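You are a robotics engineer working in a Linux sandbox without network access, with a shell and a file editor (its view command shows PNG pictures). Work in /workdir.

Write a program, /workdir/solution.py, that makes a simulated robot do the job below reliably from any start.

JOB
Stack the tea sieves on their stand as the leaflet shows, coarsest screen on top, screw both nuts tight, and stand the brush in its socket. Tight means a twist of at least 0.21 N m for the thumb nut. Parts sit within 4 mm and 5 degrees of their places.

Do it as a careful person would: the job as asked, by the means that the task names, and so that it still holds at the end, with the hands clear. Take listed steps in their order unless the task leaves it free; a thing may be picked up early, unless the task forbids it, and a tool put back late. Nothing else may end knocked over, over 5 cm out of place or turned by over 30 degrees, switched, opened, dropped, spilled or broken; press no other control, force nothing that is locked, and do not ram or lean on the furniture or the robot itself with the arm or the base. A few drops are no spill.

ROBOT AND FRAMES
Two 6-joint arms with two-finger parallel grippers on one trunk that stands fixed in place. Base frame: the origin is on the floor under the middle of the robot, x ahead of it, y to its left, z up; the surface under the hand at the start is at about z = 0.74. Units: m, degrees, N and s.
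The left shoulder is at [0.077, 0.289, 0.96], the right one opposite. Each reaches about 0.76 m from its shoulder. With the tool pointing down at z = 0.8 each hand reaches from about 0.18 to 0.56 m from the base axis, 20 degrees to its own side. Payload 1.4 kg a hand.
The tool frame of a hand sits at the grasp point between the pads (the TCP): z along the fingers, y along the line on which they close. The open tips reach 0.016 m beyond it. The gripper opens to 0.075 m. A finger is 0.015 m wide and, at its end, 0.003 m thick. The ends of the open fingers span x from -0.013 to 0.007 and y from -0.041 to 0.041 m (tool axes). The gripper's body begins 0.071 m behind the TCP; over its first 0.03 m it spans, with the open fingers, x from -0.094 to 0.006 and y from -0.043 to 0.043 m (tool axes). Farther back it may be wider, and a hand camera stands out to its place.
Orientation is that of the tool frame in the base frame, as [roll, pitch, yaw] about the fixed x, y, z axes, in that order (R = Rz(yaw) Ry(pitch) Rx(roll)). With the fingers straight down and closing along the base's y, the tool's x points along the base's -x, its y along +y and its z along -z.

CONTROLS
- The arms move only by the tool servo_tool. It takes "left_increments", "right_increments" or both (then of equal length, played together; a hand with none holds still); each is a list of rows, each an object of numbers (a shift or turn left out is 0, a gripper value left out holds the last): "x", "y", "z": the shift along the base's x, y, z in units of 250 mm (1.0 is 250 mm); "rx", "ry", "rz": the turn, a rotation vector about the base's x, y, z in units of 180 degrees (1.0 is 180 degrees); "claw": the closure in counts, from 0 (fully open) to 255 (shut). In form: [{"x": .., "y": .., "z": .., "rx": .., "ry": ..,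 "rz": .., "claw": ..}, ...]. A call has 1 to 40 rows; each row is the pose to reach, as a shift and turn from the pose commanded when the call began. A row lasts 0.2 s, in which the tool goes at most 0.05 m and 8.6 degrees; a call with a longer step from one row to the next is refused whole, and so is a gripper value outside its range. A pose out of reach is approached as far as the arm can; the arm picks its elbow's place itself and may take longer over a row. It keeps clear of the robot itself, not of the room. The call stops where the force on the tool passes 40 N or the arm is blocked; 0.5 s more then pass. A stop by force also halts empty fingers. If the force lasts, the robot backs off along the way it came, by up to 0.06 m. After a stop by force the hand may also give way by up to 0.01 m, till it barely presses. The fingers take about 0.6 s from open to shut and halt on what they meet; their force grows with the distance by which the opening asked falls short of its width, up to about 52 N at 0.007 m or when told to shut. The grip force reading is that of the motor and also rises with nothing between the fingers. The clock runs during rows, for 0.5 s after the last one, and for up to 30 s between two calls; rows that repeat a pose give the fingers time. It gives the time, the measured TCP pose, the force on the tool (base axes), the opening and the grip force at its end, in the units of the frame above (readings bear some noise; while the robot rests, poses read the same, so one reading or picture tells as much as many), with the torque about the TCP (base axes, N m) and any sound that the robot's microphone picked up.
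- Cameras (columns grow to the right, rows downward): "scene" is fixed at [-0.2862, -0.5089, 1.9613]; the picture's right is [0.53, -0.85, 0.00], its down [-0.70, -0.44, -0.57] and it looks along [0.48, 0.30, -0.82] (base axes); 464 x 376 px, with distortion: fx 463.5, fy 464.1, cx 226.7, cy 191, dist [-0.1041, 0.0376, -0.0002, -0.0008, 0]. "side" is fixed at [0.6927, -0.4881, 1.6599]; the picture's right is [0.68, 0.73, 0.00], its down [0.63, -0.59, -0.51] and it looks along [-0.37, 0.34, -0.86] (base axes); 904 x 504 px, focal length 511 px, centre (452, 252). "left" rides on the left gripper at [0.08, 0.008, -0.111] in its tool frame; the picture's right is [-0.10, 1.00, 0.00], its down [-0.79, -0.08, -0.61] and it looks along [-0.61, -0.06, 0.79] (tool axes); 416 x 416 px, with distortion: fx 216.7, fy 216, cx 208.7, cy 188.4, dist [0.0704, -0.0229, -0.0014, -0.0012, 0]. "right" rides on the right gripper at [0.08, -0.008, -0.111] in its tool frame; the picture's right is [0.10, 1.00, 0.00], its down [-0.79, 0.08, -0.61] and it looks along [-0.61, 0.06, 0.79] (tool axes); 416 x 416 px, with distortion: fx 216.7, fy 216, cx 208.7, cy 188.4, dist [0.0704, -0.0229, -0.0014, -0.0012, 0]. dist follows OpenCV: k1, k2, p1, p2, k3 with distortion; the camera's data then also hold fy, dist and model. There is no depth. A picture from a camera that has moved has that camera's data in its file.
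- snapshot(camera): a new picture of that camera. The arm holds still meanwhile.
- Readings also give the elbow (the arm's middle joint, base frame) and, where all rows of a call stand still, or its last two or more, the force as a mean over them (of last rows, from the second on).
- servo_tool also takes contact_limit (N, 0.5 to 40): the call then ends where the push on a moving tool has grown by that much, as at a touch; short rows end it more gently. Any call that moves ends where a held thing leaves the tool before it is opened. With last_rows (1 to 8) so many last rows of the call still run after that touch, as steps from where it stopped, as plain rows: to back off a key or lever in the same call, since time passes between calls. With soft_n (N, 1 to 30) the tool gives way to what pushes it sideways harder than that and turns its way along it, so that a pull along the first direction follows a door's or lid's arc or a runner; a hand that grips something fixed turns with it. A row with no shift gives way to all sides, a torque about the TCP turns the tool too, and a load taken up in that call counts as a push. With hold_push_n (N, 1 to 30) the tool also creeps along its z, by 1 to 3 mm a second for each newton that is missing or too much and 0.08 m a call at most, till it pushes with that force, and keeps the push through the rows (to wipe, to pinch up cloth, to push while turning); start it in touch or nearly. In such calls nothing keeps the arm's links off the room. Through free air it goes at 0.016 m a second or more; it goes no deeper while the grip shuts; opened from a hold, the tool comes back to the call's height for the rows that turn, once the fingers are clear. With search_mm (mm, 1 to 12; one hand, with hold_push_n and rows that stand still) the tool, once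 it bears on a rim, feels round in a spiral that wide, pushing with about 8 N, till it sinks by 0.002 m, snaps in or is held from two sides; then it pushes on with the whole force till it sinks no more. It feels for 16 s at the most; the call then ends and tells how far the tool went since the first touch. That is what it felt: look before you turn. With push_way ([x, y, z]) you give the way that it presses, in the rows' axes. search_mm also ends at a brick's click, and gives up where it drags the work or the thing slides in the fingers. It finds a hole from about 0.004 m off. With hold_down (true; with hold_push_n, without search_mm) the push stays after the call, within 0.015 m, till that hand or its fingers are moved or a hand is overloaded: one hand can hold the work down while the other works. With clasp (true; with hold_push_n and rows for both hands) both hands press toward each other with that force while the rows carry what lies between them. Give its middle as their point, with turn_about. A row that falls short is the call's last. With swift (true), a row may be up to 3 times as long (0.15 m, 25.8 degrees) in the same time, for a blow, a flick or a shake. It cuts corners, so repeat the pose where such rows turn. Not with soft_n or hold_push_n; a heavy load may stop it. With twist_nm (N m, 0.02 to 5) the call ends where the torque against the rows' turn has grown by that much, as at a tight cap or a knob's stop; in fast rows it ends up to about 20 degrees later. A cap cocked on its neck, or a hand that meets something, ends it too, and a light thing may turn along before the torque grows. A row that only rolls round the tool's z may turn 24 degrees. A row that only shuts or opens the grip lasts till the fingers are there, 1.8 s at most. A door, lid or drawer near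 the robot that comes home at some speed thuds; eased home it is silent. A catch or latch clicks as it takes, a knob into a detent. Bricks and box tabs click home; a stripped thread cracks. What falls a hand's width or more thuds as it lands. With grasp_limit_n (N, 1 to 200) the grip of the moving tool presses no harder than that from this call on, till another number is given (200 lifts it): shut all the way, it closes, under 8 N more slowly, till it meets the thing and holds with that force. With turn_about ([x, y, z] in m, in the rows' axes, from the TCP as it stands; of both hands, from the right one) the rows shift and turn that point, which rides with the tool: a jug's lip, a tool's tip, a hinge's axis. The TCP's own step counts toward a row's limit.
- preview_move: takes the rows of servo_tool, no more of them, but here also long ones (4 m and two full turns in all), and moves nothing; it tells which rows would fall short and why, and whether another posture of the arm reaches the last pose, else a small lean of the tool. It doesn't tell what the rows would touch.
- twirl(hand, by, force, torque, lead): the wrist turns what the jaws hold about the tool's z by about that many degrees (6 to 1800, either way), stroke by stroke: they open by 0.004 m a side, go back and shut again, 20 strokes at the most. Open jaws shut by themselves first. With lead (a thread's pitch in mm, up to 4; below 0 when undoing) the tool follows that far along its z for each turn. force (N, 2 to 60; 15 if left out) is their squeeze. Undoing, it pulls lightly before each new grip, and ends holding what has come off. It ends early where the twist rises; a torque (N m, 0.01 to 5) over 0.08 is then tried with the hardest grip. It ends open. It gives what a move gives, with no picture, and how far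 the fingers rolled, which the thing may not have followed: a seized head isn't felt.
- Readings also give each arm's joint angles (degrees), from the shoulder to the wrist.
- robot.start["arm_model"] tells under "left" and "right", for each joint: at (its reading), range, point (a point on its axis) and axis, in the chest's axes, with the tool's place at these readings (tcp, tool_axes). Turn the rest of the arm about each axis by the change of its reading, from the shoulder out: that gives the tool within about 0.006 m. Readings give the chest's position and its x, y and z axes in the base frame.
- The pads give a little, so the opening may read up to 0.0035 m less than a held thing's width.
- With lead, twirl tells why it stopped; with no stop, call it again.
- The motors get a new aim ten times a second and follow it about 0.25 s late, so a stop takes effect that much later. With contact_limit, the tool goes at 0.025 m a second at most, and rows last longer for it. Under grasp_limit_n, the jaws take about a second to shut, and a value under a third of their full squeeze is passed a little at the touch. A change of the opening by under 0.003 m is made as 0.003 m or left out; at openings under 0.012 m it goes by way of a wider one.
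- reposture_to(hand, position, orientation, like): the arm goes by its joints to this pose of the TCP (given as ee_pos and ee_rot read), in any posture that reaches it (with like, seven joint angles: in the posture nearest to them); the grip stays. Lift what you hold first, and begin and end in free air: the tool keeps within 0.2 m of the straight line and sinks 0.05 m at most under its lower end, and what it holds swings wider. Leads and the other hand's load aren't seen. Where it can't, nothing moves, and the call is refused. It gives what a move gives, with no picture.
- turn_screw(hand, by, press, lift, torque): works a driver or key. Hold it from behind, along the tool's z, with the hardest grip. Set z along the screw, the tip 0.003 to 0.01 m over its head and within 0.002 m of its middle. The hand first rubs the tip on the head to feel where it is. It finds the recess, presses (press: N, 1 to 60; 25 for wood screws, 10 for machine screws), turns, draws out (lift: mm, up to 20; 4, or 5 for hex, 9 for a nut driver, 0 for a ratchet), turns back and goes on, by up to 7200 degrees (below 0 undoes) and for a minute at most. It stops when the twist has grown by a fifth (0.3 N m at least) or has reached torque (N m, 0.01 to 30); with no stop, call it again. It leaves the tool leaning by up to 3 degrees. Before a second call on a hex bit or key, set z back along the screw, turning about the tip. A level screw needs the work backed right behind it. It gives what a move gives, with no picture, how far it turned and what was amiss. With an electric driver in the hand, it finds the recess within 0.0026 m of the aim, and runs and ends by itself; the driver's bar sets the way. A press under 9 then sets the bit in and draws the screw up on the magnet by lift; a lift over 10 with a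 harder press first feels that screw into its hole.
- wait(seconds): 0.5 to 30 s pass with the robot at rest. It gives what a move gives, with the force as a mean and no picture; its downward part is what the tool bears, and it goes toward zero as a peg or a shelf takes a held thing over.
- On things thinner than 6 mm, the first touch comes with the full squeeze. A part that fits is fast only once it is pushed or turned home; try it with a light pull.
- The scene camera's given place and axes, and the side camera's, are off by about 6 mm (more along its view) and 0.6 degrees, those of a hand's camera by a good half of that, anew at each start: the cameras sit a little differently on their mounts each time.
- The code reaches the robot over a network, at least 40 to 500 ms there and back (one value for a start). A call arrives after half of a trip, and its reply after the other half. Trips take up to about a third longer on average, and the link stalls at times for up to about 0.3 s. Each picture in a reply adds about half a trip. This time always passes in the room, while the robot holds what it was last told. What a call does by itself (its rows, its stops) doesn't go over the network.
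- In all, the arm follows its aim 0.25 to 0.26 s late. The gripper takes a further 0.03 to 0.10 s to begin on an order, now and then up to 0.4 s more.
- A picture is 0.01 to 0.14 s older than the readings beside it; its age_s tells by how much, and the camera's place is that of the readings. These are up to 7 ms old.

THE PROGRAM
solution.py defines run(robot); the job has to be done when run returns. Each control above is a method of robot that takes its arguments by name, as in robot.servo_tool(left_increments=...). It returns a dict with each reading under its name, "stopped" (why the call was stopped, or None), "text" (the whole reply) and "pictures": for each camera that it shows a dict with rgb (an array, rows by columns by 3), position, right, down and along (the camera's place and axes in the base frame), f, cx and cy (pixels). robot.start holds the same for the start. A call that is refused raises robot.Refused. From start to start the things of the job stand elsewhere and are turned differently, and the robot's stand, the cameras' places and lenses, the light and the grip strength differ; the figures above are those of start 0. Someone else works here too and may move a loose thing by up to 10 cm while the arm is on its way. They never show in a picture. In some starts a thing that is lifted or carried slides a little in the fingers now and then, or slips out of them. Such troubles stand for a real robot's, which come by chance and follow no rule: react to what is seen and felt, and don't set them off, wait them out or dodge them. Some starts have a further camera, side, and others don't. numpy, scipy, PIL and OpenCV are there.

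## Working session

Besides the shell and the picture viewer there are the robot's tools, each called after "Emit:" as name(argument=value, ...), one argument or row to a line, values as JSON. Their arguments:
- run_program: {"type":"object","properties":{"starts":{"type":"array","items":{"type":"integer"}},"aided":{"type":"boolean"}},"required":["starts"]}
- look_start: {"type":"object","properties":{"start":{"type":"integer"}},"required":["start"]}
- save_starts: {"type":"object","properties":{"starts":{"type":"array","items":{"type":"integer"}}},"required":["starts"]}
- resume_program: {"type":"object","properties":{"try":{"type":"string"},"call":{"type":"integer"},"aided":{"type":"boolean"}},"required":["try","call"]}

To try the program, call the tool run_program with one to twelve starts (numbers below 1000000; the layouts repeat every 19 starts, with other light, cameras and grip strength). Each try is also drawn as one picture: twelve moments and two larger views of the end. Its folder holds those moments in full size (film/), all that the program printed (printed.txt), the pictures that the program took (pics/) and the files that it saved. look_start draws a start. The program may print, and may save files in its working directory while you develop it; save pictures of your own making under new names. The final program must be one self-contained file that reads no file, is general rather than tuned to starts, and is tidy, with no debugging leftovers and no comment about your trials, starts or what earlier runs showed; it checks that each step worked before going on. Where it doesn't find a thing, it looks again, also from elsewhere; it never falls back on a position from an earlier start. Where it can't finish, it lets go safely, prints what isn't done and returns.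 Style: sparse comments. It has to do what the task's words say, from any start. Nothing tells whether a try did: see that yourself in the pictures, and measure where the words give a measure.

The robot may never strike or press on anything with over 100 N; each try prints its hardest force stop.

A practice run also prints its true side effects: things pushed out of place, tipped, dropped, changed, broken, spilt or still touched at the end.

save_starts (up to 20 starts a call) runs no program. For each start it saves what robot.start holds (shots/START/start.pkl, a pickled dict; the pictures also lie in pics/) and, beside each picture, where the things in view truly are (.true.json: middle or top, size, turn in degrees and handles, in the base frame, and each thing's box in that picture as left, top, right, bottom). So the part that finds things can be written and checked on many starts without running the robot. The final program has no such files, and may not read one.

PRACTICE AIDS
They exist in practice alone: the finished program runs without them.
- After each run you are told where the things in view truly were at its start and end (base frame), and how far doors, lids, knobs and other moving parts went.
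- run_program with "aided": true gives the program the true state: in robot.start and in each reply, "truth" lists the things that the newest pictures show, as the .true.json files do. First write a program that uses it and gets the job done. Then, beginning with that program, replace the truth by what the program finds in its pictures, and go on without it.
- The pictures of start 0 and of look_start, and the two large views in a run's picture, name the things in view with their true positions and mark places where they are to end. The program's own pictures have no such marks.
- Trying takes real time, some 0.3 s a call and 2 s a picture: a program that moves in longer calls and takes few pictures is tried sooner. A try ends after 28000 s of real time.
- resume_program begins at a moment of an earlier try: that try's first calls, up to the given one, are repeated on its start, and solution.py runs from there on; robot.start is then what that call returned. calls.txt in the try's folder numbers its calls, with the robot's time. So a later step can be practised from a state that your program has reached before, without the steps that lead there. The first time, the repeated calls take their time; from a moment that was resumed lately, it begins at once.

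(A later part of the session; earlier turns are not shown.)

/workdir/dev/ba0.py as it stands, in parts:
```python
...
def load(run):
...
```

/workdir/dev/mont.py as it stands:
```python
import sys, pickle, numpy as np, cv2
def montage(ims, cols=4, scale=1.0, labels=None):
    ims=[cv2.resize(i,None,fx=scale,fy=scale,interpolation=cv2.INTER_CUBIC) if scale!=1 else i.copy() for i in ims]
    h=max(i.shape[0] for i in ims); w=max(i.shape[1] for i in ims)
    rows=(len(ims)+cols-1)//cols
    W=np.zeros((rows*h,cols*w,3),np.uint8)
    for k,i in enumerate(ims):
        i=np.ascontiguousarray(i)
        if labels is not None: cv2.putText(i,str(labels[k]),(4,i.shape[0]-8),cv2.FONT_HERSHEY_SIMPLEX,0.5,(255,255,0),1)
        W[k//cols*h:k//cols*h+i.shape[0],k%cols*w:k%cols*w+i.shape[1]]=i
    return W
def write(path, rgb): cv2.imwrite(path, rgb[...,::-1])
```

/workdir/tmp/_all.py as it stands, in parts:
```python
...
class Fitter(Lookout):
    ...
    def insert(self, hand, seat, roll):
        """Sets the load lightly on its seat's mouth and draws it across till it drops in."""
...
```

View /workdir/tmp/a.png

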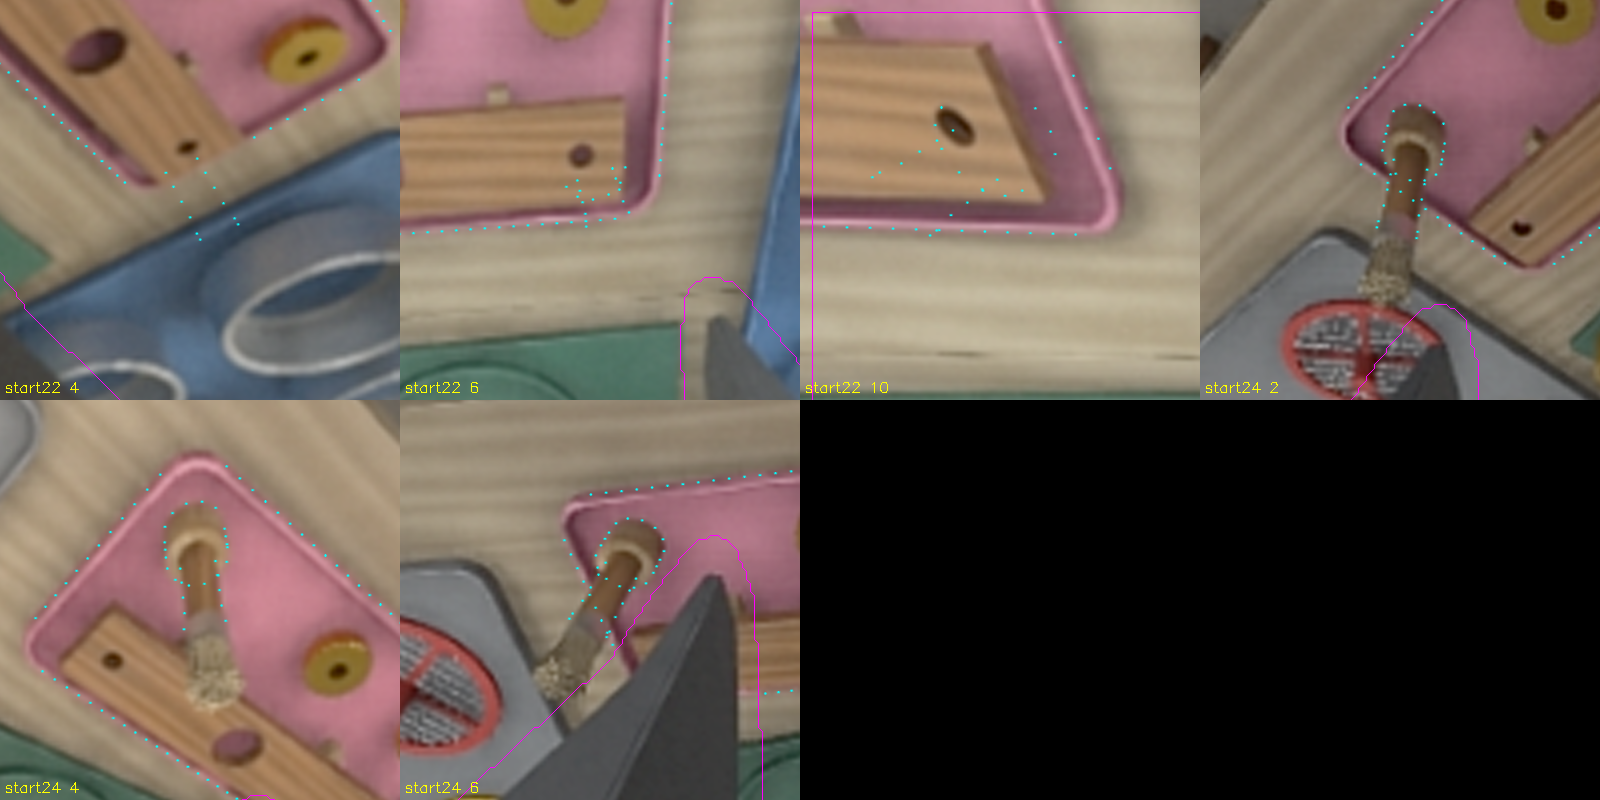

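```bash
cd /workdir; for s in 19 21 24 28; do echo == $s; grep -E "screw|wring|stroke" runs/018_start$s/printed.txt | awk '/screw/{print; next} /stroke/{s=$0; n++; next} {if(s){print n, s; s=""; n=0}; print}' | cut -c1-130; done | head -120
```

```text
== 19
@236 screw right tilt 22 62 182
19       @283 stroke 2152 M -0.16 b 166 [0.9 2.2 0.1] 0.0285 0.72 ('T', 461, -69, 904, 119.0, 0)  the torque grew by the amount
      @288 wring 2174 M 0.19 b 138 [ 0.6 -0.2 -2.5] 0.0285 0.63 ('T', 461, -69, 904, 119.0, 0) 
      @289 wring 2180 M 0.36 b 133 [ 0.5 -0.1 -2.5] 0.0283 0.63 ('T', 461, -69, 904, 115.0, 0) 
      @290 wring 2183 M 0.43 b 131 [ 0.6 -0.2 -2.6] 0.0283 0.63 ('T', 461, -69, 904, 114.0, 0) 
      @291 wring 2186 M 0.40 b 127 [ 1.  -0.9 -2.7] 0.0285 0.63 ('T', 461, -69, 904, 112.0, 0) 
      @292 wring 2189 M 0.58 b 125 [ 0.8 -0.6 -2.6] 0.0285 0.63 ('T', 461, -69, 904, 110.0, 0) 
      @293 wring 2192 M 0.61 b 123 [ 0.6 -0.6 -2.9] 0.0285 0.63 ('T', 461, -69, 904, 108.0, 0) 
@324 screw left tilt 22 10 130
18       @369 stroke 2034 M -0.13 b 16 [ 0.1 -1.6  3.8] 0.0285 0.69 ('T', 467, 91, 904, 119.0, 0)  the torque grew by the amount
      @374 wring 2153 M 0.27 b 87 [ 0.9  1.  -0.8] 0.0288 0.68 ('T', 467, 91, 904, 119.0, 0) 
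      @375 wring 2156 M 0.22 b 83 [ 1.6  0.8 -1. ] 0.0286 0.68 ('T', 467, 91, 904, 118.0, 0) 
      @376 wring 2159 M 0.13 b 80 [ 1.9  0.5 -0.9] 0.0285 0.68 ('T', 467, 91, 904, 118.0, 0) 
      @377 wring 2165 M 0.35 b 75 [ 2.5  0.5 -1.1] 0.0282 0.68 ('T', 467, 91, 904, 117.0, 0) 
1       @380 stroke 2165 M 0.00 b 131 [0.7 1.9 0.3] 0.0286 0.68 ('T', 467, 91, 904, 117.0, 0) the torque grew by the amount 
      @385 wring 2171 M 0.30 b 86 [ 0.4 -0.  -3.4] 0.029 0.64 ('T', 467, 91, 904, 117.0, 0) 
      @386 wring 2174 M 0.23 b 83 [ 0.8 -0.  -3.4] 0.0286 0.64 ('T', 467, 91, 904, 117.0, 0) 
      @387 wring 2177 M 0.22 b 79 [ 1.4 -0.1 -3.1] 0.0285 0.64 ('T', 467, 91, 904, 117.0, 0) 
      @388 wring 2180 M 0.23 b 76 [ 1.9 -0.2 -3. ] 0.0283 0.64 ('T', 467, 91, 904, 117.0, 0) 
      @389 wring 2183 M 0.41 b 74 [ 1.9 -0.7 -3.3] 0.0282 0.64 ('T', 467, 91, 904, 116.0, 0) 
      @390 wring 2186 M 0.46 b 72 [ 2.1 -0.7 -3.2] 0.0282 0.64 ('T', 467, 91, 904, 115.0, 0) 
      @391 wring 2189 M 0.54 b 69 [ 2.3 -0.1 -2.9] 0.0282 0.64 ('T', 467, 91, 904, 113.0, 0) 
      @392 wring 2192 M 0.54 b 66 [ 2.1 -0.8 -3.2] 0.0282 0.64 ('T', 467, 91, 904, 111.0, 0) 
== 21
@272 screw left tilt 42 4 116
20       @321 stroke 2117 M -0.06 b 71 [ 1.5 -0.1  0.8] 0.0288 0.49! ('T', 566, 77, 904, 101.0, 0) the torque grew by the amount 
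      @326 wring 2168 M 0.31 b 76 [ 0.3  1.5 -1.3] 0.0284 0.62 ('T', 566, 77, 904, 97.0, 0) 
      @327 wring 2171 M 0.36 b 74 [ 0.4  1.4 -1.2] 0.0284 0.62 ('T', 566, 77, 904, 95.0, 0) 
      @328 wring 2174 M 0.67 b 71 [ 0.5  1.5 -1. ] 0.0284 0.62 ('T', 566, 77, 904, 93.0, 0) 
      @329 wring 2177 M 0.47 b 68 [ 0.6  1.3 -1.1] 0.0284 0.62 ('T', 566, 77, 904, 91.0, 0) 
      @335 wring 2180 M 0.17 b 79 [ 1.3  1.3 -0.9] 0.0288 0.54! ('T', 566, 77, 904, 91.0, 0) 
      @336 wring 2183 M 0.22 b 76 [ 1.8  1.1 -1.1] 0.0288 0.54! ('T', 566, 77, 904, 91.0, 0) 
      @337 wring 2186 M 0.19 b 73 [ 2.3  0.7 -0.6] 0.0284 0.54! ('T', 566, 77, 904, 91.0, 0) 
      @338 wring 2189 M 0.34 b 71 [ 2.1  0.7 -0.7] 0.0284 0.54! ('T', 566, 77, 904, 91.0, 0) 
      @339 wring 2192 M 0.42 b 68 [ 2.2  0.5 -0.8] 0.0284 0.54! ('T', 566, 77, 904, 91.0, 0) 
      @340 wring 2195 M 0.52 b 66 [ 2.3  0.6 -0.9] 0.0284 0.54! ('T', 566, 77, 904, 89.0, 0) 
      @341 wring 2198 M 0.62 b 63 [ 2.4  0.4 -0.6] 0.0284 0.54! ('T', 566, 77, 904, 87.0, 0) 
@370 screw left tilt 22 14 134
18       @416 stroke 2020 M -0.10 b 17 [ 0.9 -1.   2.1] 0.0284 0.61 ('T', 546, 236, 904, 99.0, 0)  the torque grew by the amount
      @421 wring 2143 M 0.45 b 91 [ 0.3  1.1 -1.4] 0.0288 0.70 ('T', 546, 236, 904, 97.0, 0) 
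      @422 wring 2146 M 0.36 b 88 [ 0.8  0.7 -1.4] 0.0288 0.70 ('T', 546, 236, 904, 96.0, 0) 
      @423 wring 2149 M 0.36 b 85 [ 1.8  1.1 -1. ] 0.0288 0.70 ('T', 546, 236, 904, 96.0, 0) 
      @424 wring 2152 M 0.29 b 82 [ 2.4  0.7 -1.4] 0.0288 0.70 ('T', 546, 236, 904, 96.0, 0) 
      @430 wring 2155 M 0.28 b 94 [ 0.4 -0.3 -1.7] 0.0288 0.55! ('T', 546, 236, 904, 96.0, 0) 
      @431 wring 2158 M 0.52 b 92 [ 0.5  1.  -1.5] 0.0288 0.55! ('T', 546, 236, 904, 94.0, 0) 
      @432 wring 2161 M 0.51 b 89 [ 0.9  1.1 -1.5] 0.0288 0.55! ('T', 546, 236, 904, 93.0, 0) 
== 24
@293 screw right tilt 42 68 144
2       @303 stroke 75 M 0.25 b 69 [ 0.3 -0.7  0.8] 0.0288 0.41! ('T', 605, -55, 911, -79.0, 0) 
      @309 wring 156 M 0.08 b 121 [ 0.3  1.2 -4.5] 0.029 0.35! ('T', 605, -55, 911, -84.0, 0) 
      @310 wring 162 M 0.09 b 115 [ 0.5  1.1 -3.7] 0.029 0.35! ('T', 605, -55, 911, -90.0, 0) 
      @311 wring 168 M 0.02 b 109 [ 0.7  1.  -4.4] 0.029 0.35! ('T', 605, -55, 911, -97.0, 0) 
      @312 wring 174 M 0.06 b 103 [ 0.8  0.6 -4.4] 0.029 0.35! ('T', 605, -55, 911, -103.0, 0) 
24       @367 stroke 1908 M 0.31 b 69 [-0.9  0.4 -0.3] 0.0292 0.44! ('T', 604, -56, 905, -102.0, 0) 
      @371 wring 1989 M 0.07 b 121 [0.6 1.3 1.7] 0.0288 0.35! ('T', 604, -56, 905, -107.0, 0) 
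      @372 wring 1995 M 0.08 b 115 [0.9 0.6 1.6] 0.0288 0.35! ('T', 604, -56, 905, -113.0, 0) 
      @373 wring 2001 M 0.07 b 109 [0.8 0.4 1.7] 0.0288 0.35! ('T', 604, -56, 905, -119.0, 0) 
      @374 wring 2007 M 0.08 b 103 [ 1.  -0.2  1.5] 0.0288 0.35! ('T', 604, -56, 905, -125.0, 0) 
3       @382 stroke 2158 M -0.01 b 126 [-0.6  1.1  1.6] 0.0288 0.25! ('T', 604, -56, 904, 66.0, 0)  the torque grew by the amount
      @387 wring 2183 M 0.33 b 123 [-0.1  2.1  0.3] 0.0285 0.31! ('T', 604, -56, 904, 62.0, 0) 
      @388 wring 2186 M 0.38 b 120 [-0.1  2.   0.1] 0.0285 0.31! ('T', 604, -56, 904, 60.0, 0) 
      @389 wring 2189 M 0.50 b 117 [-0.1  1.9 -0. ] 0.0285 0.31! ('T', 604, -56, 904, 57.0, 0) 
      @390 wring 2192 M 0.54 b 115 [0.1 2.2 0. ] 0.0288 0.31! ('T', 604, -56, 904, 56.0, 0) 
@420 screw left tilt 42 4 116
20       @469 stroke 2120 M -0.18 b 60 [ 2.5 -0.7  2.2] 0.0283 0.45! ('T', 581, 103, 904, 83.0, 0) the torque grew by the amount 
      @474 wring 2182 M 0.31 b 77 [ 0.1  1.6 -1.4] 0.029 0.52! ('T', 581, 103, 904, 79.0, 0) 
      @475 wring 2185 M 0.28 b 74 [ 0.3  1.5 -1.7] 0.029 0.52! ('T', 581, 103, 904, 77.0, 0) 
      @476 wring 2188 M 0.48 b 72 [ 0.8  1.5 -1.3] 0.029 0.52! ('T', 581, 103, 904, 75.0, 0) 
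      @477 wring 2191 M 0.45 b 68 [ 1.3  1.2 -1.4] 0.029 0.52! ('T', 581, 103, 904, 75.0, 0) 
      @478 wring 2194 M 0.47 b 65 [ 2.   1.3 -1.9] 0.029 0.52! ('T', 581, 103, 904, 75.0, 0) 
      @479 wring 2197 M 0.28 b 62 [ 2.7  0.5 -1.4] 0.029 0.52! ('T', 581, 103, 904, 74.0, 0) 
      @485 wring 2200 M 0.30 b 80 [ 0.2  1.7 -0.5] 0.0283 0.49! ('T', 581, 103, 904, 74.0, 0) 
      @486 wring 2203 M 0.54 b 78 [ 0.1  2.  -0.4] 0.0283 0.49! ('T', 581, 103, 904, 72.0, 0) 
      @487 wring 2206 M 0.60 b 75 [ 0.4  2.  -0.1] 0.0283 0.49! ('T', 581, 103, 904, 71.0, 0) 
== 28
@252 screw right tilt 22 52 172
19       @299 stroke 2153 M -0.12 b 165 [-0.9  1.5  0.7] 0.0283 0.71 ('T', 525, -142, 904, 59.0, 0)  the torque grew by the amount
      @303 wring 2166 M 0.43 b 129 [-1.  -0.4 -2.7] 0.0283 0.63 ('T', 525, -142, 904, 55.0, 0) 
      @304 wring 2169 M 0.53 b 127 [-0.9 -0.4 -2.6] 0.0283 0.63 ('T', 525, -142, 904, 53.0, 0) 
@336 screw left tilt 42 0 120
1       @343 stroke 0 M 0.29 b 1 [-0.4  2.  -2.4] 0.0286 0.45! ('T', 529, 18, 911, 14.0, 0) 
      @349 wring 125 M 0.06 b 75 [-0.3  2.2 -9. ] 0.029 0.42! ('T', 529, 18, 911, 8.0, 0) 
      @350 wring 131 M 0.09 b 69 [-0.4  2.1 -8.6] 0.029 0.42! ('T', 529, 18, 911, 2.0, 0) 
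      @351 wring 137 M 0.16 b 63 [-0.8  1.4 -8.7] 0.029 0.42! ('T', 529, 18, 911, -4.0, 0) 
      @352 wring 143 M 0.12 b 57 [-0.6  2.1 -9. ] 0.029 0.42! ('T', 529, 18, 911, -10.0, 0) 
5       @364 stroke 620 M 0.20 b 1 [-0.7  0.1 -1.6] 0.0286 0.42! ('T', 529, 18, 909, 107.0, 0) 
      @370 wring 746 M 0.15 b 75 [ 0.9  2.4 -6.4] 0.029 0.40! ('T', 529, 18, 909, 102.0, 0) 
      @371 wring 752 M 0.08 b 69 [ 0.3  1.  -6.7] 0.029 0.40! ('T', 529, 18, 909, 96.0, 0) 
      @372 wring 758 M 0.09 b 63 [-0.1  0.5 -6.7] 0.029 0.40! ('T', 529, 18, 909, 90.0, 0) 
      @373 wring 764 M 0.04 b 57 [ 0.1  0.6 -6.8] 0.029 0.40! ('T', 529, 18, 909, 84.0, 0) 
5       @385 stroke 1241 M 0.30 b 1 [-0.4  1.7 -1.6] 0.0288 0.44! ('T', 529, 18, 907, -160.0, 0) 
      @390 wring 1366 M 0.11 b 75 [-0.2  2.6 -4. ] 0.029 0.42! ('T', 529, 18, 907, -165.0, 0) 
      @391 wring 1372 M 0.09 b 69 [-1.   1.4 -4.4] 0.029 0.42! ('T', 529, 18, 907, -171.0, 0) 
      @392 wring 1378 M 0.03 b 63 [-0.4  1.9 -3.7] 0.029 0.42! ('T', 529, 18, 907, -177.0, 0) 
      @393 wring 1384 M 0.09 b 57 [-0.3  2.6 -4. ] 0.029 0.42! ('T', 529, 18, 907, 177.0, 0) 
1       @396 stroke 1384 M 0.29 b 1 [-0.2  1.4 -1.5] 0.0292 0.42! ('T', 529, 18, 906, 58.0, 0) 
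      @402 wring 1510 M 0.07 b 75 [ 0.1  1.2 -4.6] 0.0286 0.41! ('T', 529, 18, 906, 53.0, 0) 
      @403 wring 1516 M 0.07 b 69 [ 0.2  1.2 -4.2] 0.0286 0.41! ('T', 529, 18, 906, 47.0, 0) 
      @404 wring 1522 M 0.11 b 63 [ 0.6  1.6 -4.6] 0.0286 0.41! ('T', 529, 18, 906, 41.0, 0) 
      @405 wring 1528 M 0.11 b 57 [ 0.5  2.  -4. ] 0.0286 0.41! ('T', 529, 18, 906, 35.0, 0) 
4       @415 stroke 1887 M 0.30 b 1 [-0.2  1.4 -1.5] 0.0286 0.43! ('T', 529, 18, 904, -77.0, 0) 
      @420 wring 2012 M 0.06 b 75 [ 0.2  1.3 -1.9] 0.029 0.41! ('T', 529, 18, 904, -82.0, 0) 
      @421 wring 2018 M 0.04 b 69 [-0.1  1.1 -1.8] 0.029 0.41! ('T', 529, 18, 904, -88.0, 0) 
      @422 wring 2024 M 0.09 b 63 [-0.4  1.  -2. ] 0.029 0.41! ('T', 529, 18, 904, -94.0, 0) 
      @423 wring 2030 M 0.10 b 57 [ 0.   2.2 -2.1] 0.029 0.41! ('T', 529, 18, 904, -100.0, 0) 
1       @427 stroke 2030 M 0.28 b 1 [-0.   1.7 -2.3] 0.0288 0.44! ('T', 529, 18, 904, 139.0, 0) 
      @432 wring 2155 M 0.12 b 75 [ 0.1  1.2 -2.7] 0.029 0.39! ('T', 529, 18, 904, 134.0, 0) 
      @433 wring 2161 M 0.21 b 70 [ 0.4  1.8 -2.9] 0.029 0.39! ('T', 529, 18, 904, 129.0, 0) 
      @434 wring 2164 M 0.30 b 67 [ 0.5  1.8 -2.8] 0.029 0.39! ('T', 529, 18, 904, 126.0, 0) 
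      @435 wring 2167 M 0.48 b 64 [ 0.6  2.  -2.6] 0.029 0.39! ('T', 529, 18, 904, 124.0, 0) 
      @436 wring 2170 M 0.11 b 60 [ 0.3  1.4 -3.1] 0.029 0.39! ('T', 529, 18, 904, 120.0, 0) 
      @443 wring 2173 M 0.08 b 78 [ 0.6  1.1 -2.9] 0.0283 0.44! ('T', 529, 18, 904, 118.0, 0) 
      @444 wring 2176 M 0.08 b 75 [ 0.5  0.8 -3. ] 0.0283 0.44! ('T', 529, 18, 904, 116.0, 0) 
      @445 wring 2179 M 0.19 b 72 [ 0.3  0.8 -2.9] 0.0283 0.44! ('T', 529, 18, 904, 112.0, 0) 
      @446 wring 2182 M 0.19 b 69 [ 1.1  1.4 -3.3] 0.0283 0.44! ('T', 529, 18, 904, 110.0, 0) 
      @447 wring 2185 M 0.19 b 66 [ 1.   1.3 -3.1] 0.0283 0.44! ('T', 529, 18, 904, 107.0, 0) 
      @448 wring 2188 M 0.18 b 63 [ 0.9  1.1 -2.9] 0.0283 0.44! ('T', 529, 18, 904, 104.0, 0) 
      @449 wring 2191 M 0.11 b 61 [ 1.   1.1 -3. ] 0.0283 0.44! ('T', 529, 18, 904, 101.0, 0) 
      @450 wring 2194 M 0.22 b 57 [ 0.7  1.3 -3. ] 0.0283 0.44! ('T', 529, 18, 904, 98.0, 0) 
```

```bash
cd /workdir; export OMP_NUM_THREADS=1; python - <<'EOF'
import pickle,numpy as np
LOG,M=pickle.load(open('runs/018_start30/log.pkl','rb'))
for k,(n,kw,r) in enumerate(LOG):
    if r.get('stopped') and 'torque' not in r['stopped']:
        print(k,n,r['stopped'],r['t'],[ (h,r[h+'_ee_pos'],r[h+'_grip_width']) for h in('left','right')]); print(r['text'][:700]); 
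        for j in range(k-3,k+1):
            print('   ',j,LOG[j][0],LOG[j][2].get('t'),{a:(len(b) if isinstance(b,list) else b) for a,b in LOG[j][1].items()})
EOF
grep -n "Trying\|STOP" runs/018_start*/printed.txt
```

```text
39 servo_tool stopped in row 3 (left hand): the held thing left the tool; the commanded pose is now the measured one 71.7 [('left', [0.4209, 0.2637, 0.8133], 0.0), ('right', [0.2734, -0.422, 1.0016], 0.075)]
t: 71.7
left_ee_pos: [0.4209, 0.2637, 0.8133]
left_ee_rot: [178.1, 26.3, 178.0]
left_ft_force: [0.1, 0.3, 0.2]
left_wrist_torque: [0.05, -0.03, 0.0]
left_grip_width: 0.0
left_grasp_force: 40.8
left_joint angles: [7.1, 18.4, 0.0, 125.4, 10.1, 94.2, 4.6]
left_elbow: [0.163, 0.287, 1.211]
right_ee_pos: [0.2734, -0.422, 1.0016]
right_ee_rot: [-177.3, 8.9, -168.7]
right_ft_force: [-0.3, -0.4, -0.3]
right_wrist_torque: [-0.02, 0.02, 0.02]
right_grip_width: 0.075
right_grasp_force: 0.1
right_joint angles: [-25.8, -6.0, 0.0, 104.5, 72.7, 86.8, -36.7]
right_elbow: [0.0531, -0.297, 1.2229]
left joints allow a turn about the tool's z of: [130.0, -120.0]
chest position: [0.0, 0.0, 0.9599]
chest axes: [[
    36 snapshot None {'camera': 'left'}
    37 servo_tool 66.8 {'left_increments': 5}
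    38 servo_tool 69.3 {'left_increments': 2, 'grasp_limit_n': 35}
    39 servo_tool 71.7 {'left_increments': 3}
342 servo_tool stopped in row 5 (left hand): the held thing left the tool; the commanded pose is now the measured one 664.2 [('left', [0.413, 0.176, 0.8615], 0.0), ('right', [0.2653, -0.424, 1.0008], 0.0332)]
t: 664.2
left_ee_pos: [0.413, 0.176, 0.8615]
left_ee_rot: [-179.2, 17.8, 153.7]
left_ft_force: [0.0, -0.1, -0.3]
left_wrist_torque: [0.0, -0.01, -0.01]
left_grip_width: 0.0
left_grasp_force: 2.1
left_joint angles: [18.8, 20.6, 0.0, 107.3, 34.5, 86.9, -7.2]
left_elbow: [0.1671, 0.264, 1.2068]
right_ee_pos: [0.2653, -0.424, 1.0008]
right_ee_rot: [-178.1, 8.9, -169.0]
right_ft_force: [-0.3, 0.0, 0.4]
right_wrist_torque: [-0.02, -0.01, 0.0]
right_grip_width: 0.0332
right_grasp_force: 0.0
right_joint angles: [-27.5, -7.0, 0.0, 105.5, 73.3, 86.0, -38.0]
right_elbow: [0.049, -0.2941, 1.2221]
left joints allow a turn about the tool's z of: [110.0, -130.0]
chest position: [0.0, 0.0, 0.9599]
chest axe
    339 servo_tool 659.5 {'left_increments': 2, 'grasp_limit_n': 35}
    340 servo_tool 661.0 {'left_increments': 3}
    341 snapshot None {'camera': 'left'}
    342 servo_tool 664.2 {'left_increments': 16}
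runs/018_start22/printed.txt:173:Trying again, as the brush is not where it was
runs/018_start22/printed.txt:176:Trying again, as the brush is not where it was
runs/018_start22/printed.txt:179:Trying again, as the brush is not where it was
runs/018_start22/printed.txt:182:Trying again, as the brush is not where it was
runs/018_start22/printed.txt:185:Trying again, as the brush is not where it was
runs/018_start22/printed.txt:188:Trying again, as the brush is not where it was
runs/018_start22/printed.txt:191:Trying again, as the brush is not where it was
runs/018_start22/printed.txt:194:STOPPED, as the brush is not where it was. Not done: 1
runs/018_start24/printed.txt:6:Trying again, as the stand is not where it was
runs/018_start28/printed.txt:6:Trying again, as the stand is not where it was
runs/018_start28/printed.txt:201:Trying again, as the grip on the brush missed
runs/018_start30/printed.txt:12:Trying again, as the ring slipped out of the fingers
runs/018_start30/printed.txt:116:Trying again, as the nut is not where it was
runs/018_start30/printed.txt:119:Trying again, as the nut slipped out of the fingers
runs/018_start30/printed.txt:122:Trying again, as the nut is not where it was
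runs/018_start30/printed.txt:125:Trying again, as the grip on the nut missed
runs/018_start30/printed.txt:127:Trying again, as the fingers didn't get round the nut
runs/018_start30/printed.txt:128:Trying again, as the nut is out of reach
runs/018_start30/printed.txt:129:Trying again, as the nut is out of reach
runs/018_start30/printed.txt:130:STOPPED, as the nut is out of reach. Not done: 3
runs/018_start35/printed.txt:146:STOPPED, as the brush can't be found. Not done: 1
runs/018_start36/printed.txt:6:Trying again, as the stand is not where it was
runs/018_start36/printed.txt:12:Trying again, as the stand is not where it was
runs/018_start36/printed.txt:18:Trying again, as the stand is not where it was
runs/018_start36/printed.txt:24:Trying again, as the stand is not where it was
runs/018_start36/printed.txt:30:Trying again, as the stand is not where it was
runs/018_start36/printed.txt:36:Trying again, as the stand is not where it was
runs/018_start36/printed.txt:42:Trying again, as the stand is not where it was
runs/018_start36/printed.txt:48:STOPPED, as the stand is not where it was. Not done: 14
```

```bash
cd /workdir; export OMP_NUM_THREADS=1; head -12 runs/018_start36/printed.txt | cut -c1-150; V=1 Q= N=6 python dev/rp.py 018_start36 18 40 1.3 | grep " @" | cut -c1-220 | tail -12
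```

```text
@12 survey, unknown: []
mark 12
@12 pan left [522. 288. 744.] tilt 30 az -5
   @22 held 0.0045 0.82 tilt 0.6 ('T', 512, 290, 790, 89.0, 0)
   @23 over [ 0.  -0.6 27.2] tilt 0.4 az -80 roll 0
Trying again, as the stand is not where it was
   @26 over [-0.1 -1.1 22.7] tilt 0.3 az -6 roll 0
@33 find stand
@35 pan left [523. 287. 744.] tilt 30 az -5
   @44 held 0.0042 0.83 tilt 0.9 ('T', 514, 291, 791, 90.0, 1)
   @45 over [ 1.3 -0.  27.6] tilt 0.2 az -80 roll 0
Trying again, as the stand is not where it was
 @ 22 pan:0.82/0.50/1/175 ring:0.92/0.55/2/202
   @22 held 0.0045 0.82 tilt 0.6 ('T', 512, 290, 790, 89.0, 0)
   @23 over [ 0.  -0.6 27.2] tilt 0.4 az -80 roll 0
 @ 24 stand:0.43/0.14/3/149! pan:0.76/0.45/0/179 coarse screen:0.95/0.53/1/55 bar:0.79/0.36/3/141 brush:0.84/0.22/0/35
 @ 25 stand:0.53/0.22/3/148! pan:0.76/0.46/0/175 coarse screen:0.95/0.53/0/55 bar:0.79/0.36/0/141 brush:0.77/0.21/0/36
   @26 over [-0.1 -1.1 22.7] tilt 0.3 az -6 roll 0
 @ 27 pan:0.81/0.50/0/175 ring:0.89/0.51/5/203
 @ 29 pan:0.81/0.52/0/178 ring:0.85/0.48/0/188
 @ 33 pan:0.81/0.50/0/204 ring:0.95/0.57/2/197
 @ 35 stand:0.86/0.26/8/351 ring:0.95/0.57/1/119 ring:0.87/0.54/0/98 bar:0.97/0.38/0/89 nut:0.97/0.52/2/33 nut:1.00/0.49/0/30 brush:0.82/0.19/0/32
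 @ 38 pan:0.88/0.54/2/199 ring:0.96/0.60/1/218
 @ 40 pan:0.79/0.51/1/207 ring:0.91/0.54/1/190
```

View /workdir/tmp/a.png

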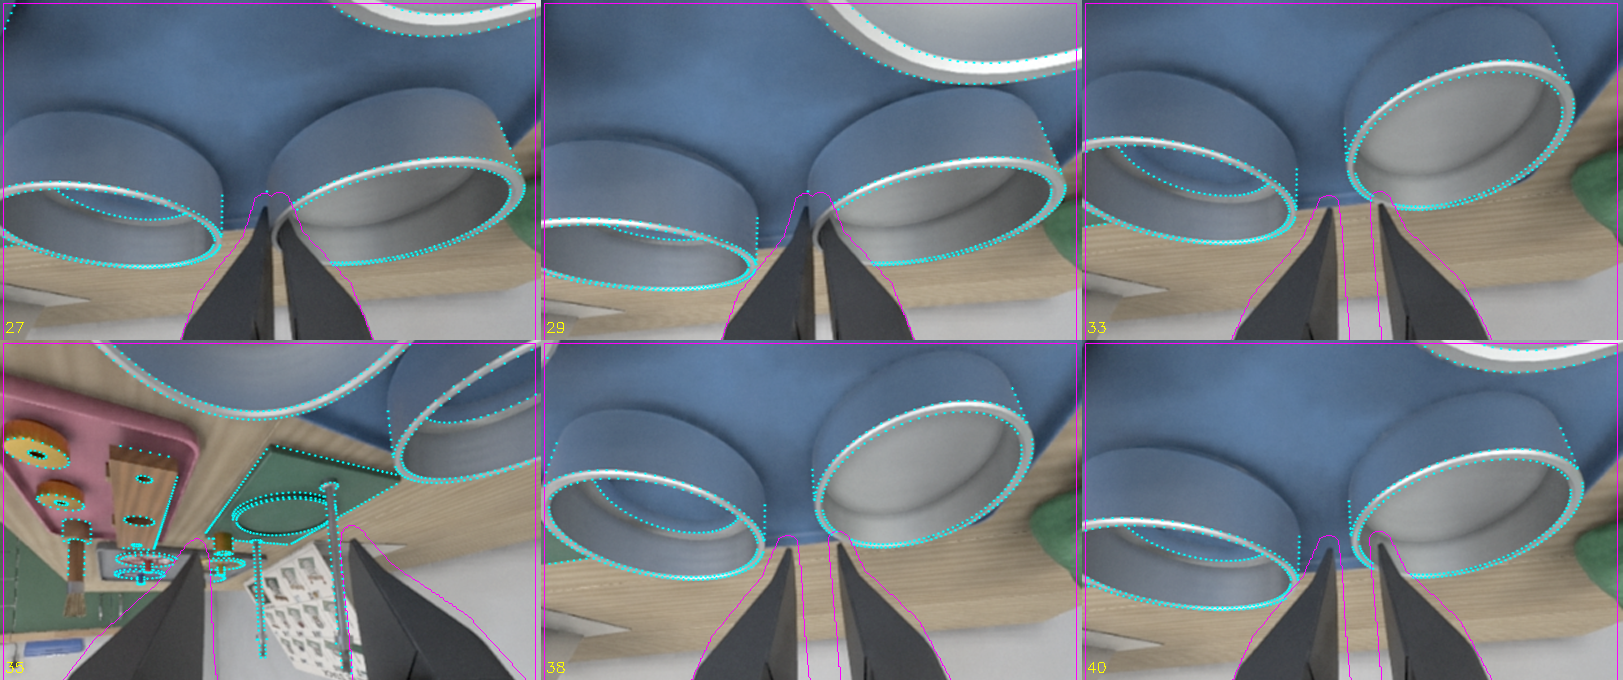

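```bash
cd /workdir; export OMP_NUM_THREADS=1; Q=1 N=2 python dev/rp.py 018_start36 24 25 2; cp tmp/a.png tmp/b.png;  Q=1 RAW=1 N=2 python dev/rp.py 018_start36 24 25 2; python -c "
import cv2,numpy as np
cv2.imwrite('tmp/a.png',np.vstack([cv2.imread('tmp/b.png'),cv2.imread('tmp/a.png')]))"
```

```text
(no output)
```

View /workdir/tmp/a.png

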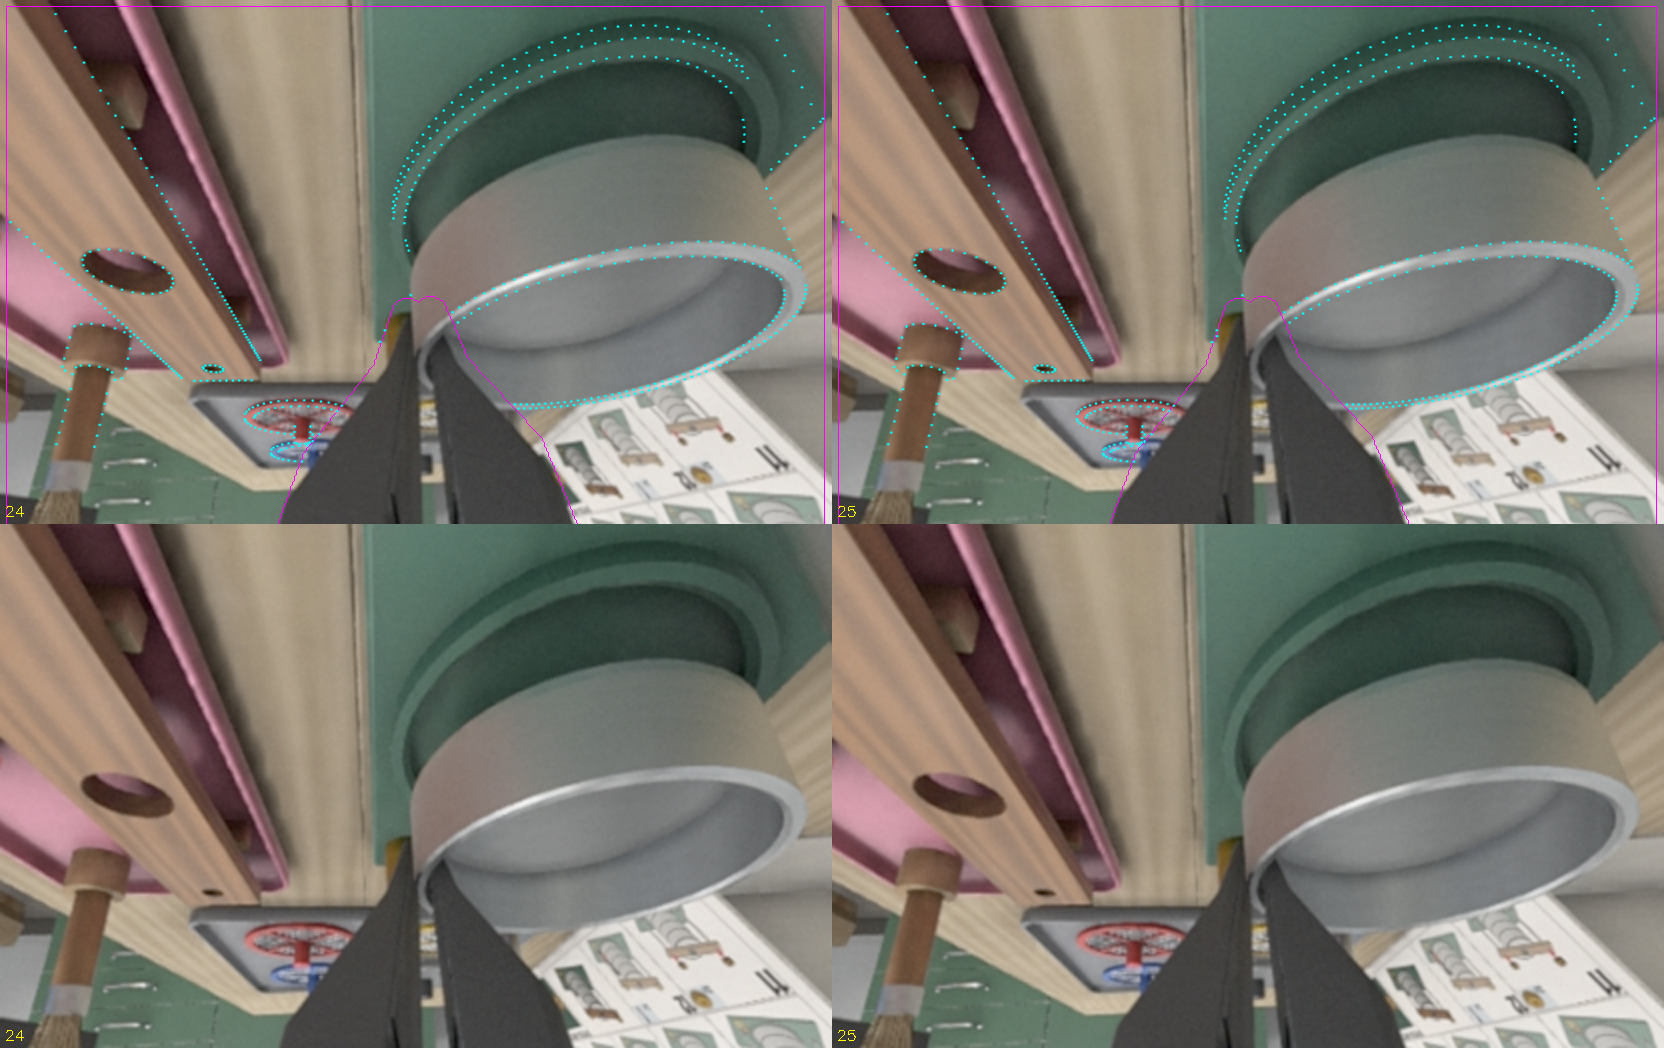

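```bash
cd /workdir; export OMP_NUM_THREADS=1; tail -32 runs/018_start22/printed.txt | head -8 | cut -c1-150;  tail -22 runs/018_start28/printed.txt | cut -c1-150; cat > tmp/x.py <<'EOF'
import pickle,cv2,numpy as np,sys
sys.path.insert(0,'dev')
from mont import montage, write
IM=[];LB=[]
for run,n in (('018_start22',(-7,-6)),('018_start28',range(-13,-3))):
    L,M=pickle.load(open(f'runs/{run}/log.pkl','rb'))
    S=[(k,e) for k,e in enumerate(L) if e[0]=='snapshot']
    for i in n:
        k,e=S[i]; rgb=e[2]['pictures'][e[1]['camera']]['rgb']
        IM.append(cv2.resize((255*(rgb[40:262,70:350]/255)**.7).astype(np.uint8),None,fx=1.45,fy=1.45,interpolation=cv2.INTER_CUBIC)); LB.append(f'{run[4:]} {k}')
write('tmp/a.png',montage(IM,4,1,LB))
EOF
python tmp/x.py
```

```text
      @472 stroke 2087 M -0.13 b 288 [ 3.2 -0.3  1.9] 0.0282 0.56! ('T', 513, 25, 904, 64.0, 0) : the torque grew by the amoun
      @478 wring 2169 M 0.13 b 322 [ 0.4  1.6 -1.8] 0.0283 0.37! ('T', 513, 25, 904, 64.0, 0) 
      @479 wring 2175 M 0.36 b 317 [ 0.7  1.6 -1.2] 0.0283 0.37! ('T', 513, 25, 904, 62.0, 0) 
      @480 wring 2178 M 0.39 b 314 [ 0.8  1.4 -1.5] 0.0283 0.37! ('T', 513, 25, 904, 61.0, 0) 
      @481 wring 2181 M 0.42 b 312 [ 0.7  1.2 -1.8] 0.0283 0.37! ('T', 513, 25, 904, 59.0, 0) 
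      @482 wring 2184 M 0.80 b 309 [ 0.8  1.3 -1.5] 0.0283 0.37! ('T', 513, 25, 904, 57.0, 0) 
      @483 wring 2187 M 0.57 b 306 [ 1.1  1.2 -1.7] 0.0283 0.37! ('T', 513, 25, 904, 55.0, 0) 
mark 486
      @473 wring 2248 M 0.30 b 43 [ 0.5  1.  -3. ] 0.0283 0.41! ('T', 528, 18, 904, 56.0, 0) 
      @474 wring 2251 M 0.29 b 40 [ 0.2  0.7 -3. ] 0.0283 0.41! ('T', 528, 18, 904, 53.0, 0) 
      @475 wring 2254 M 0.31 b 37 [ 0.2  0.8 -3.2] 0.0283 0.41! ('T', 528, 18, 904, 50.0, 0) 
      @476 wring 2257 M 0.35 b 34 [ 0.1  0.6 -3.2] 0.0283 0.41! ('T', 528, 18, 904, 47.0, 0) 
      @477 wring 2260 M 0.32 b 31 [ 0.1  0.8 -3.2] 0.0283 0.41! ('T', 528, 18, 904, 44.0, 0) 
      @478 wring 2263 M 0.43 b 28 [ 0.1  0.9 -3.4] 0.0283 0.41! ('T', 528, 18, 904, 41.0, 0) 
      @479 wring 2266 M 0.37 b 25 [-0.   0.7 -3.2] 0.0283 0.41! ('T', 528, 18, 904, 38.0, 0) 
      @480 wring 2269 M 0.34 b 22 [-0.1  0.6 -3.2] 0.0283 0.41! ('T', 528, 18, 904, 35.0, 0) 
      @481 wring 2272 M 0.40 b 19 [-0.   0.6 -3.5] 0.0283 0.41! ('T', 528, 18, 904, 32.0, 0) 
      @482 wring 2275 M 0.64 b 16 [-0.   0.6 -3.8] 0.0283 0.41! ('T', 528, 18, 904, 29.0, 0) 
      @483 wring 2278 M 0.56 b 13 [-0.1  0.5 -3.7] 0.0283 0.41! ('T', 528, 18, 904, 27.0, 0) 
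mark 486
@486 brush right [ 355. -148.  745.] tilt 54 az 70
Trying again, as the grip on the brush missed
@498 brush right [ 356. -148.  745.] tilt 60 az -21
   @506 held 0.0139 1.00 tilt 1.9 ('T', 359, -151, 830, 94.0, 1)
   @507 over [ 3.5  0.6 47.8] tilt 0.9 az 20 roll 0
      @518 touch [-1.5  2.7 18.6] tilt 0.6 1.00 0.75 ('T', 480, -137, 821, 134.0, 5) 2.2
      @519 down [-1.6  3.3  0.2] tilt 0.7 1.00 0.75 ('T', 480, -137, 803, 134.0, 4) 1.5
   @522 left True [-1.   1.4  0. ] tilt 0.1 0.86 0.75 ('T', 477, -139, 801, 133.0, 0)
DONE
calls 525 real 3113
```

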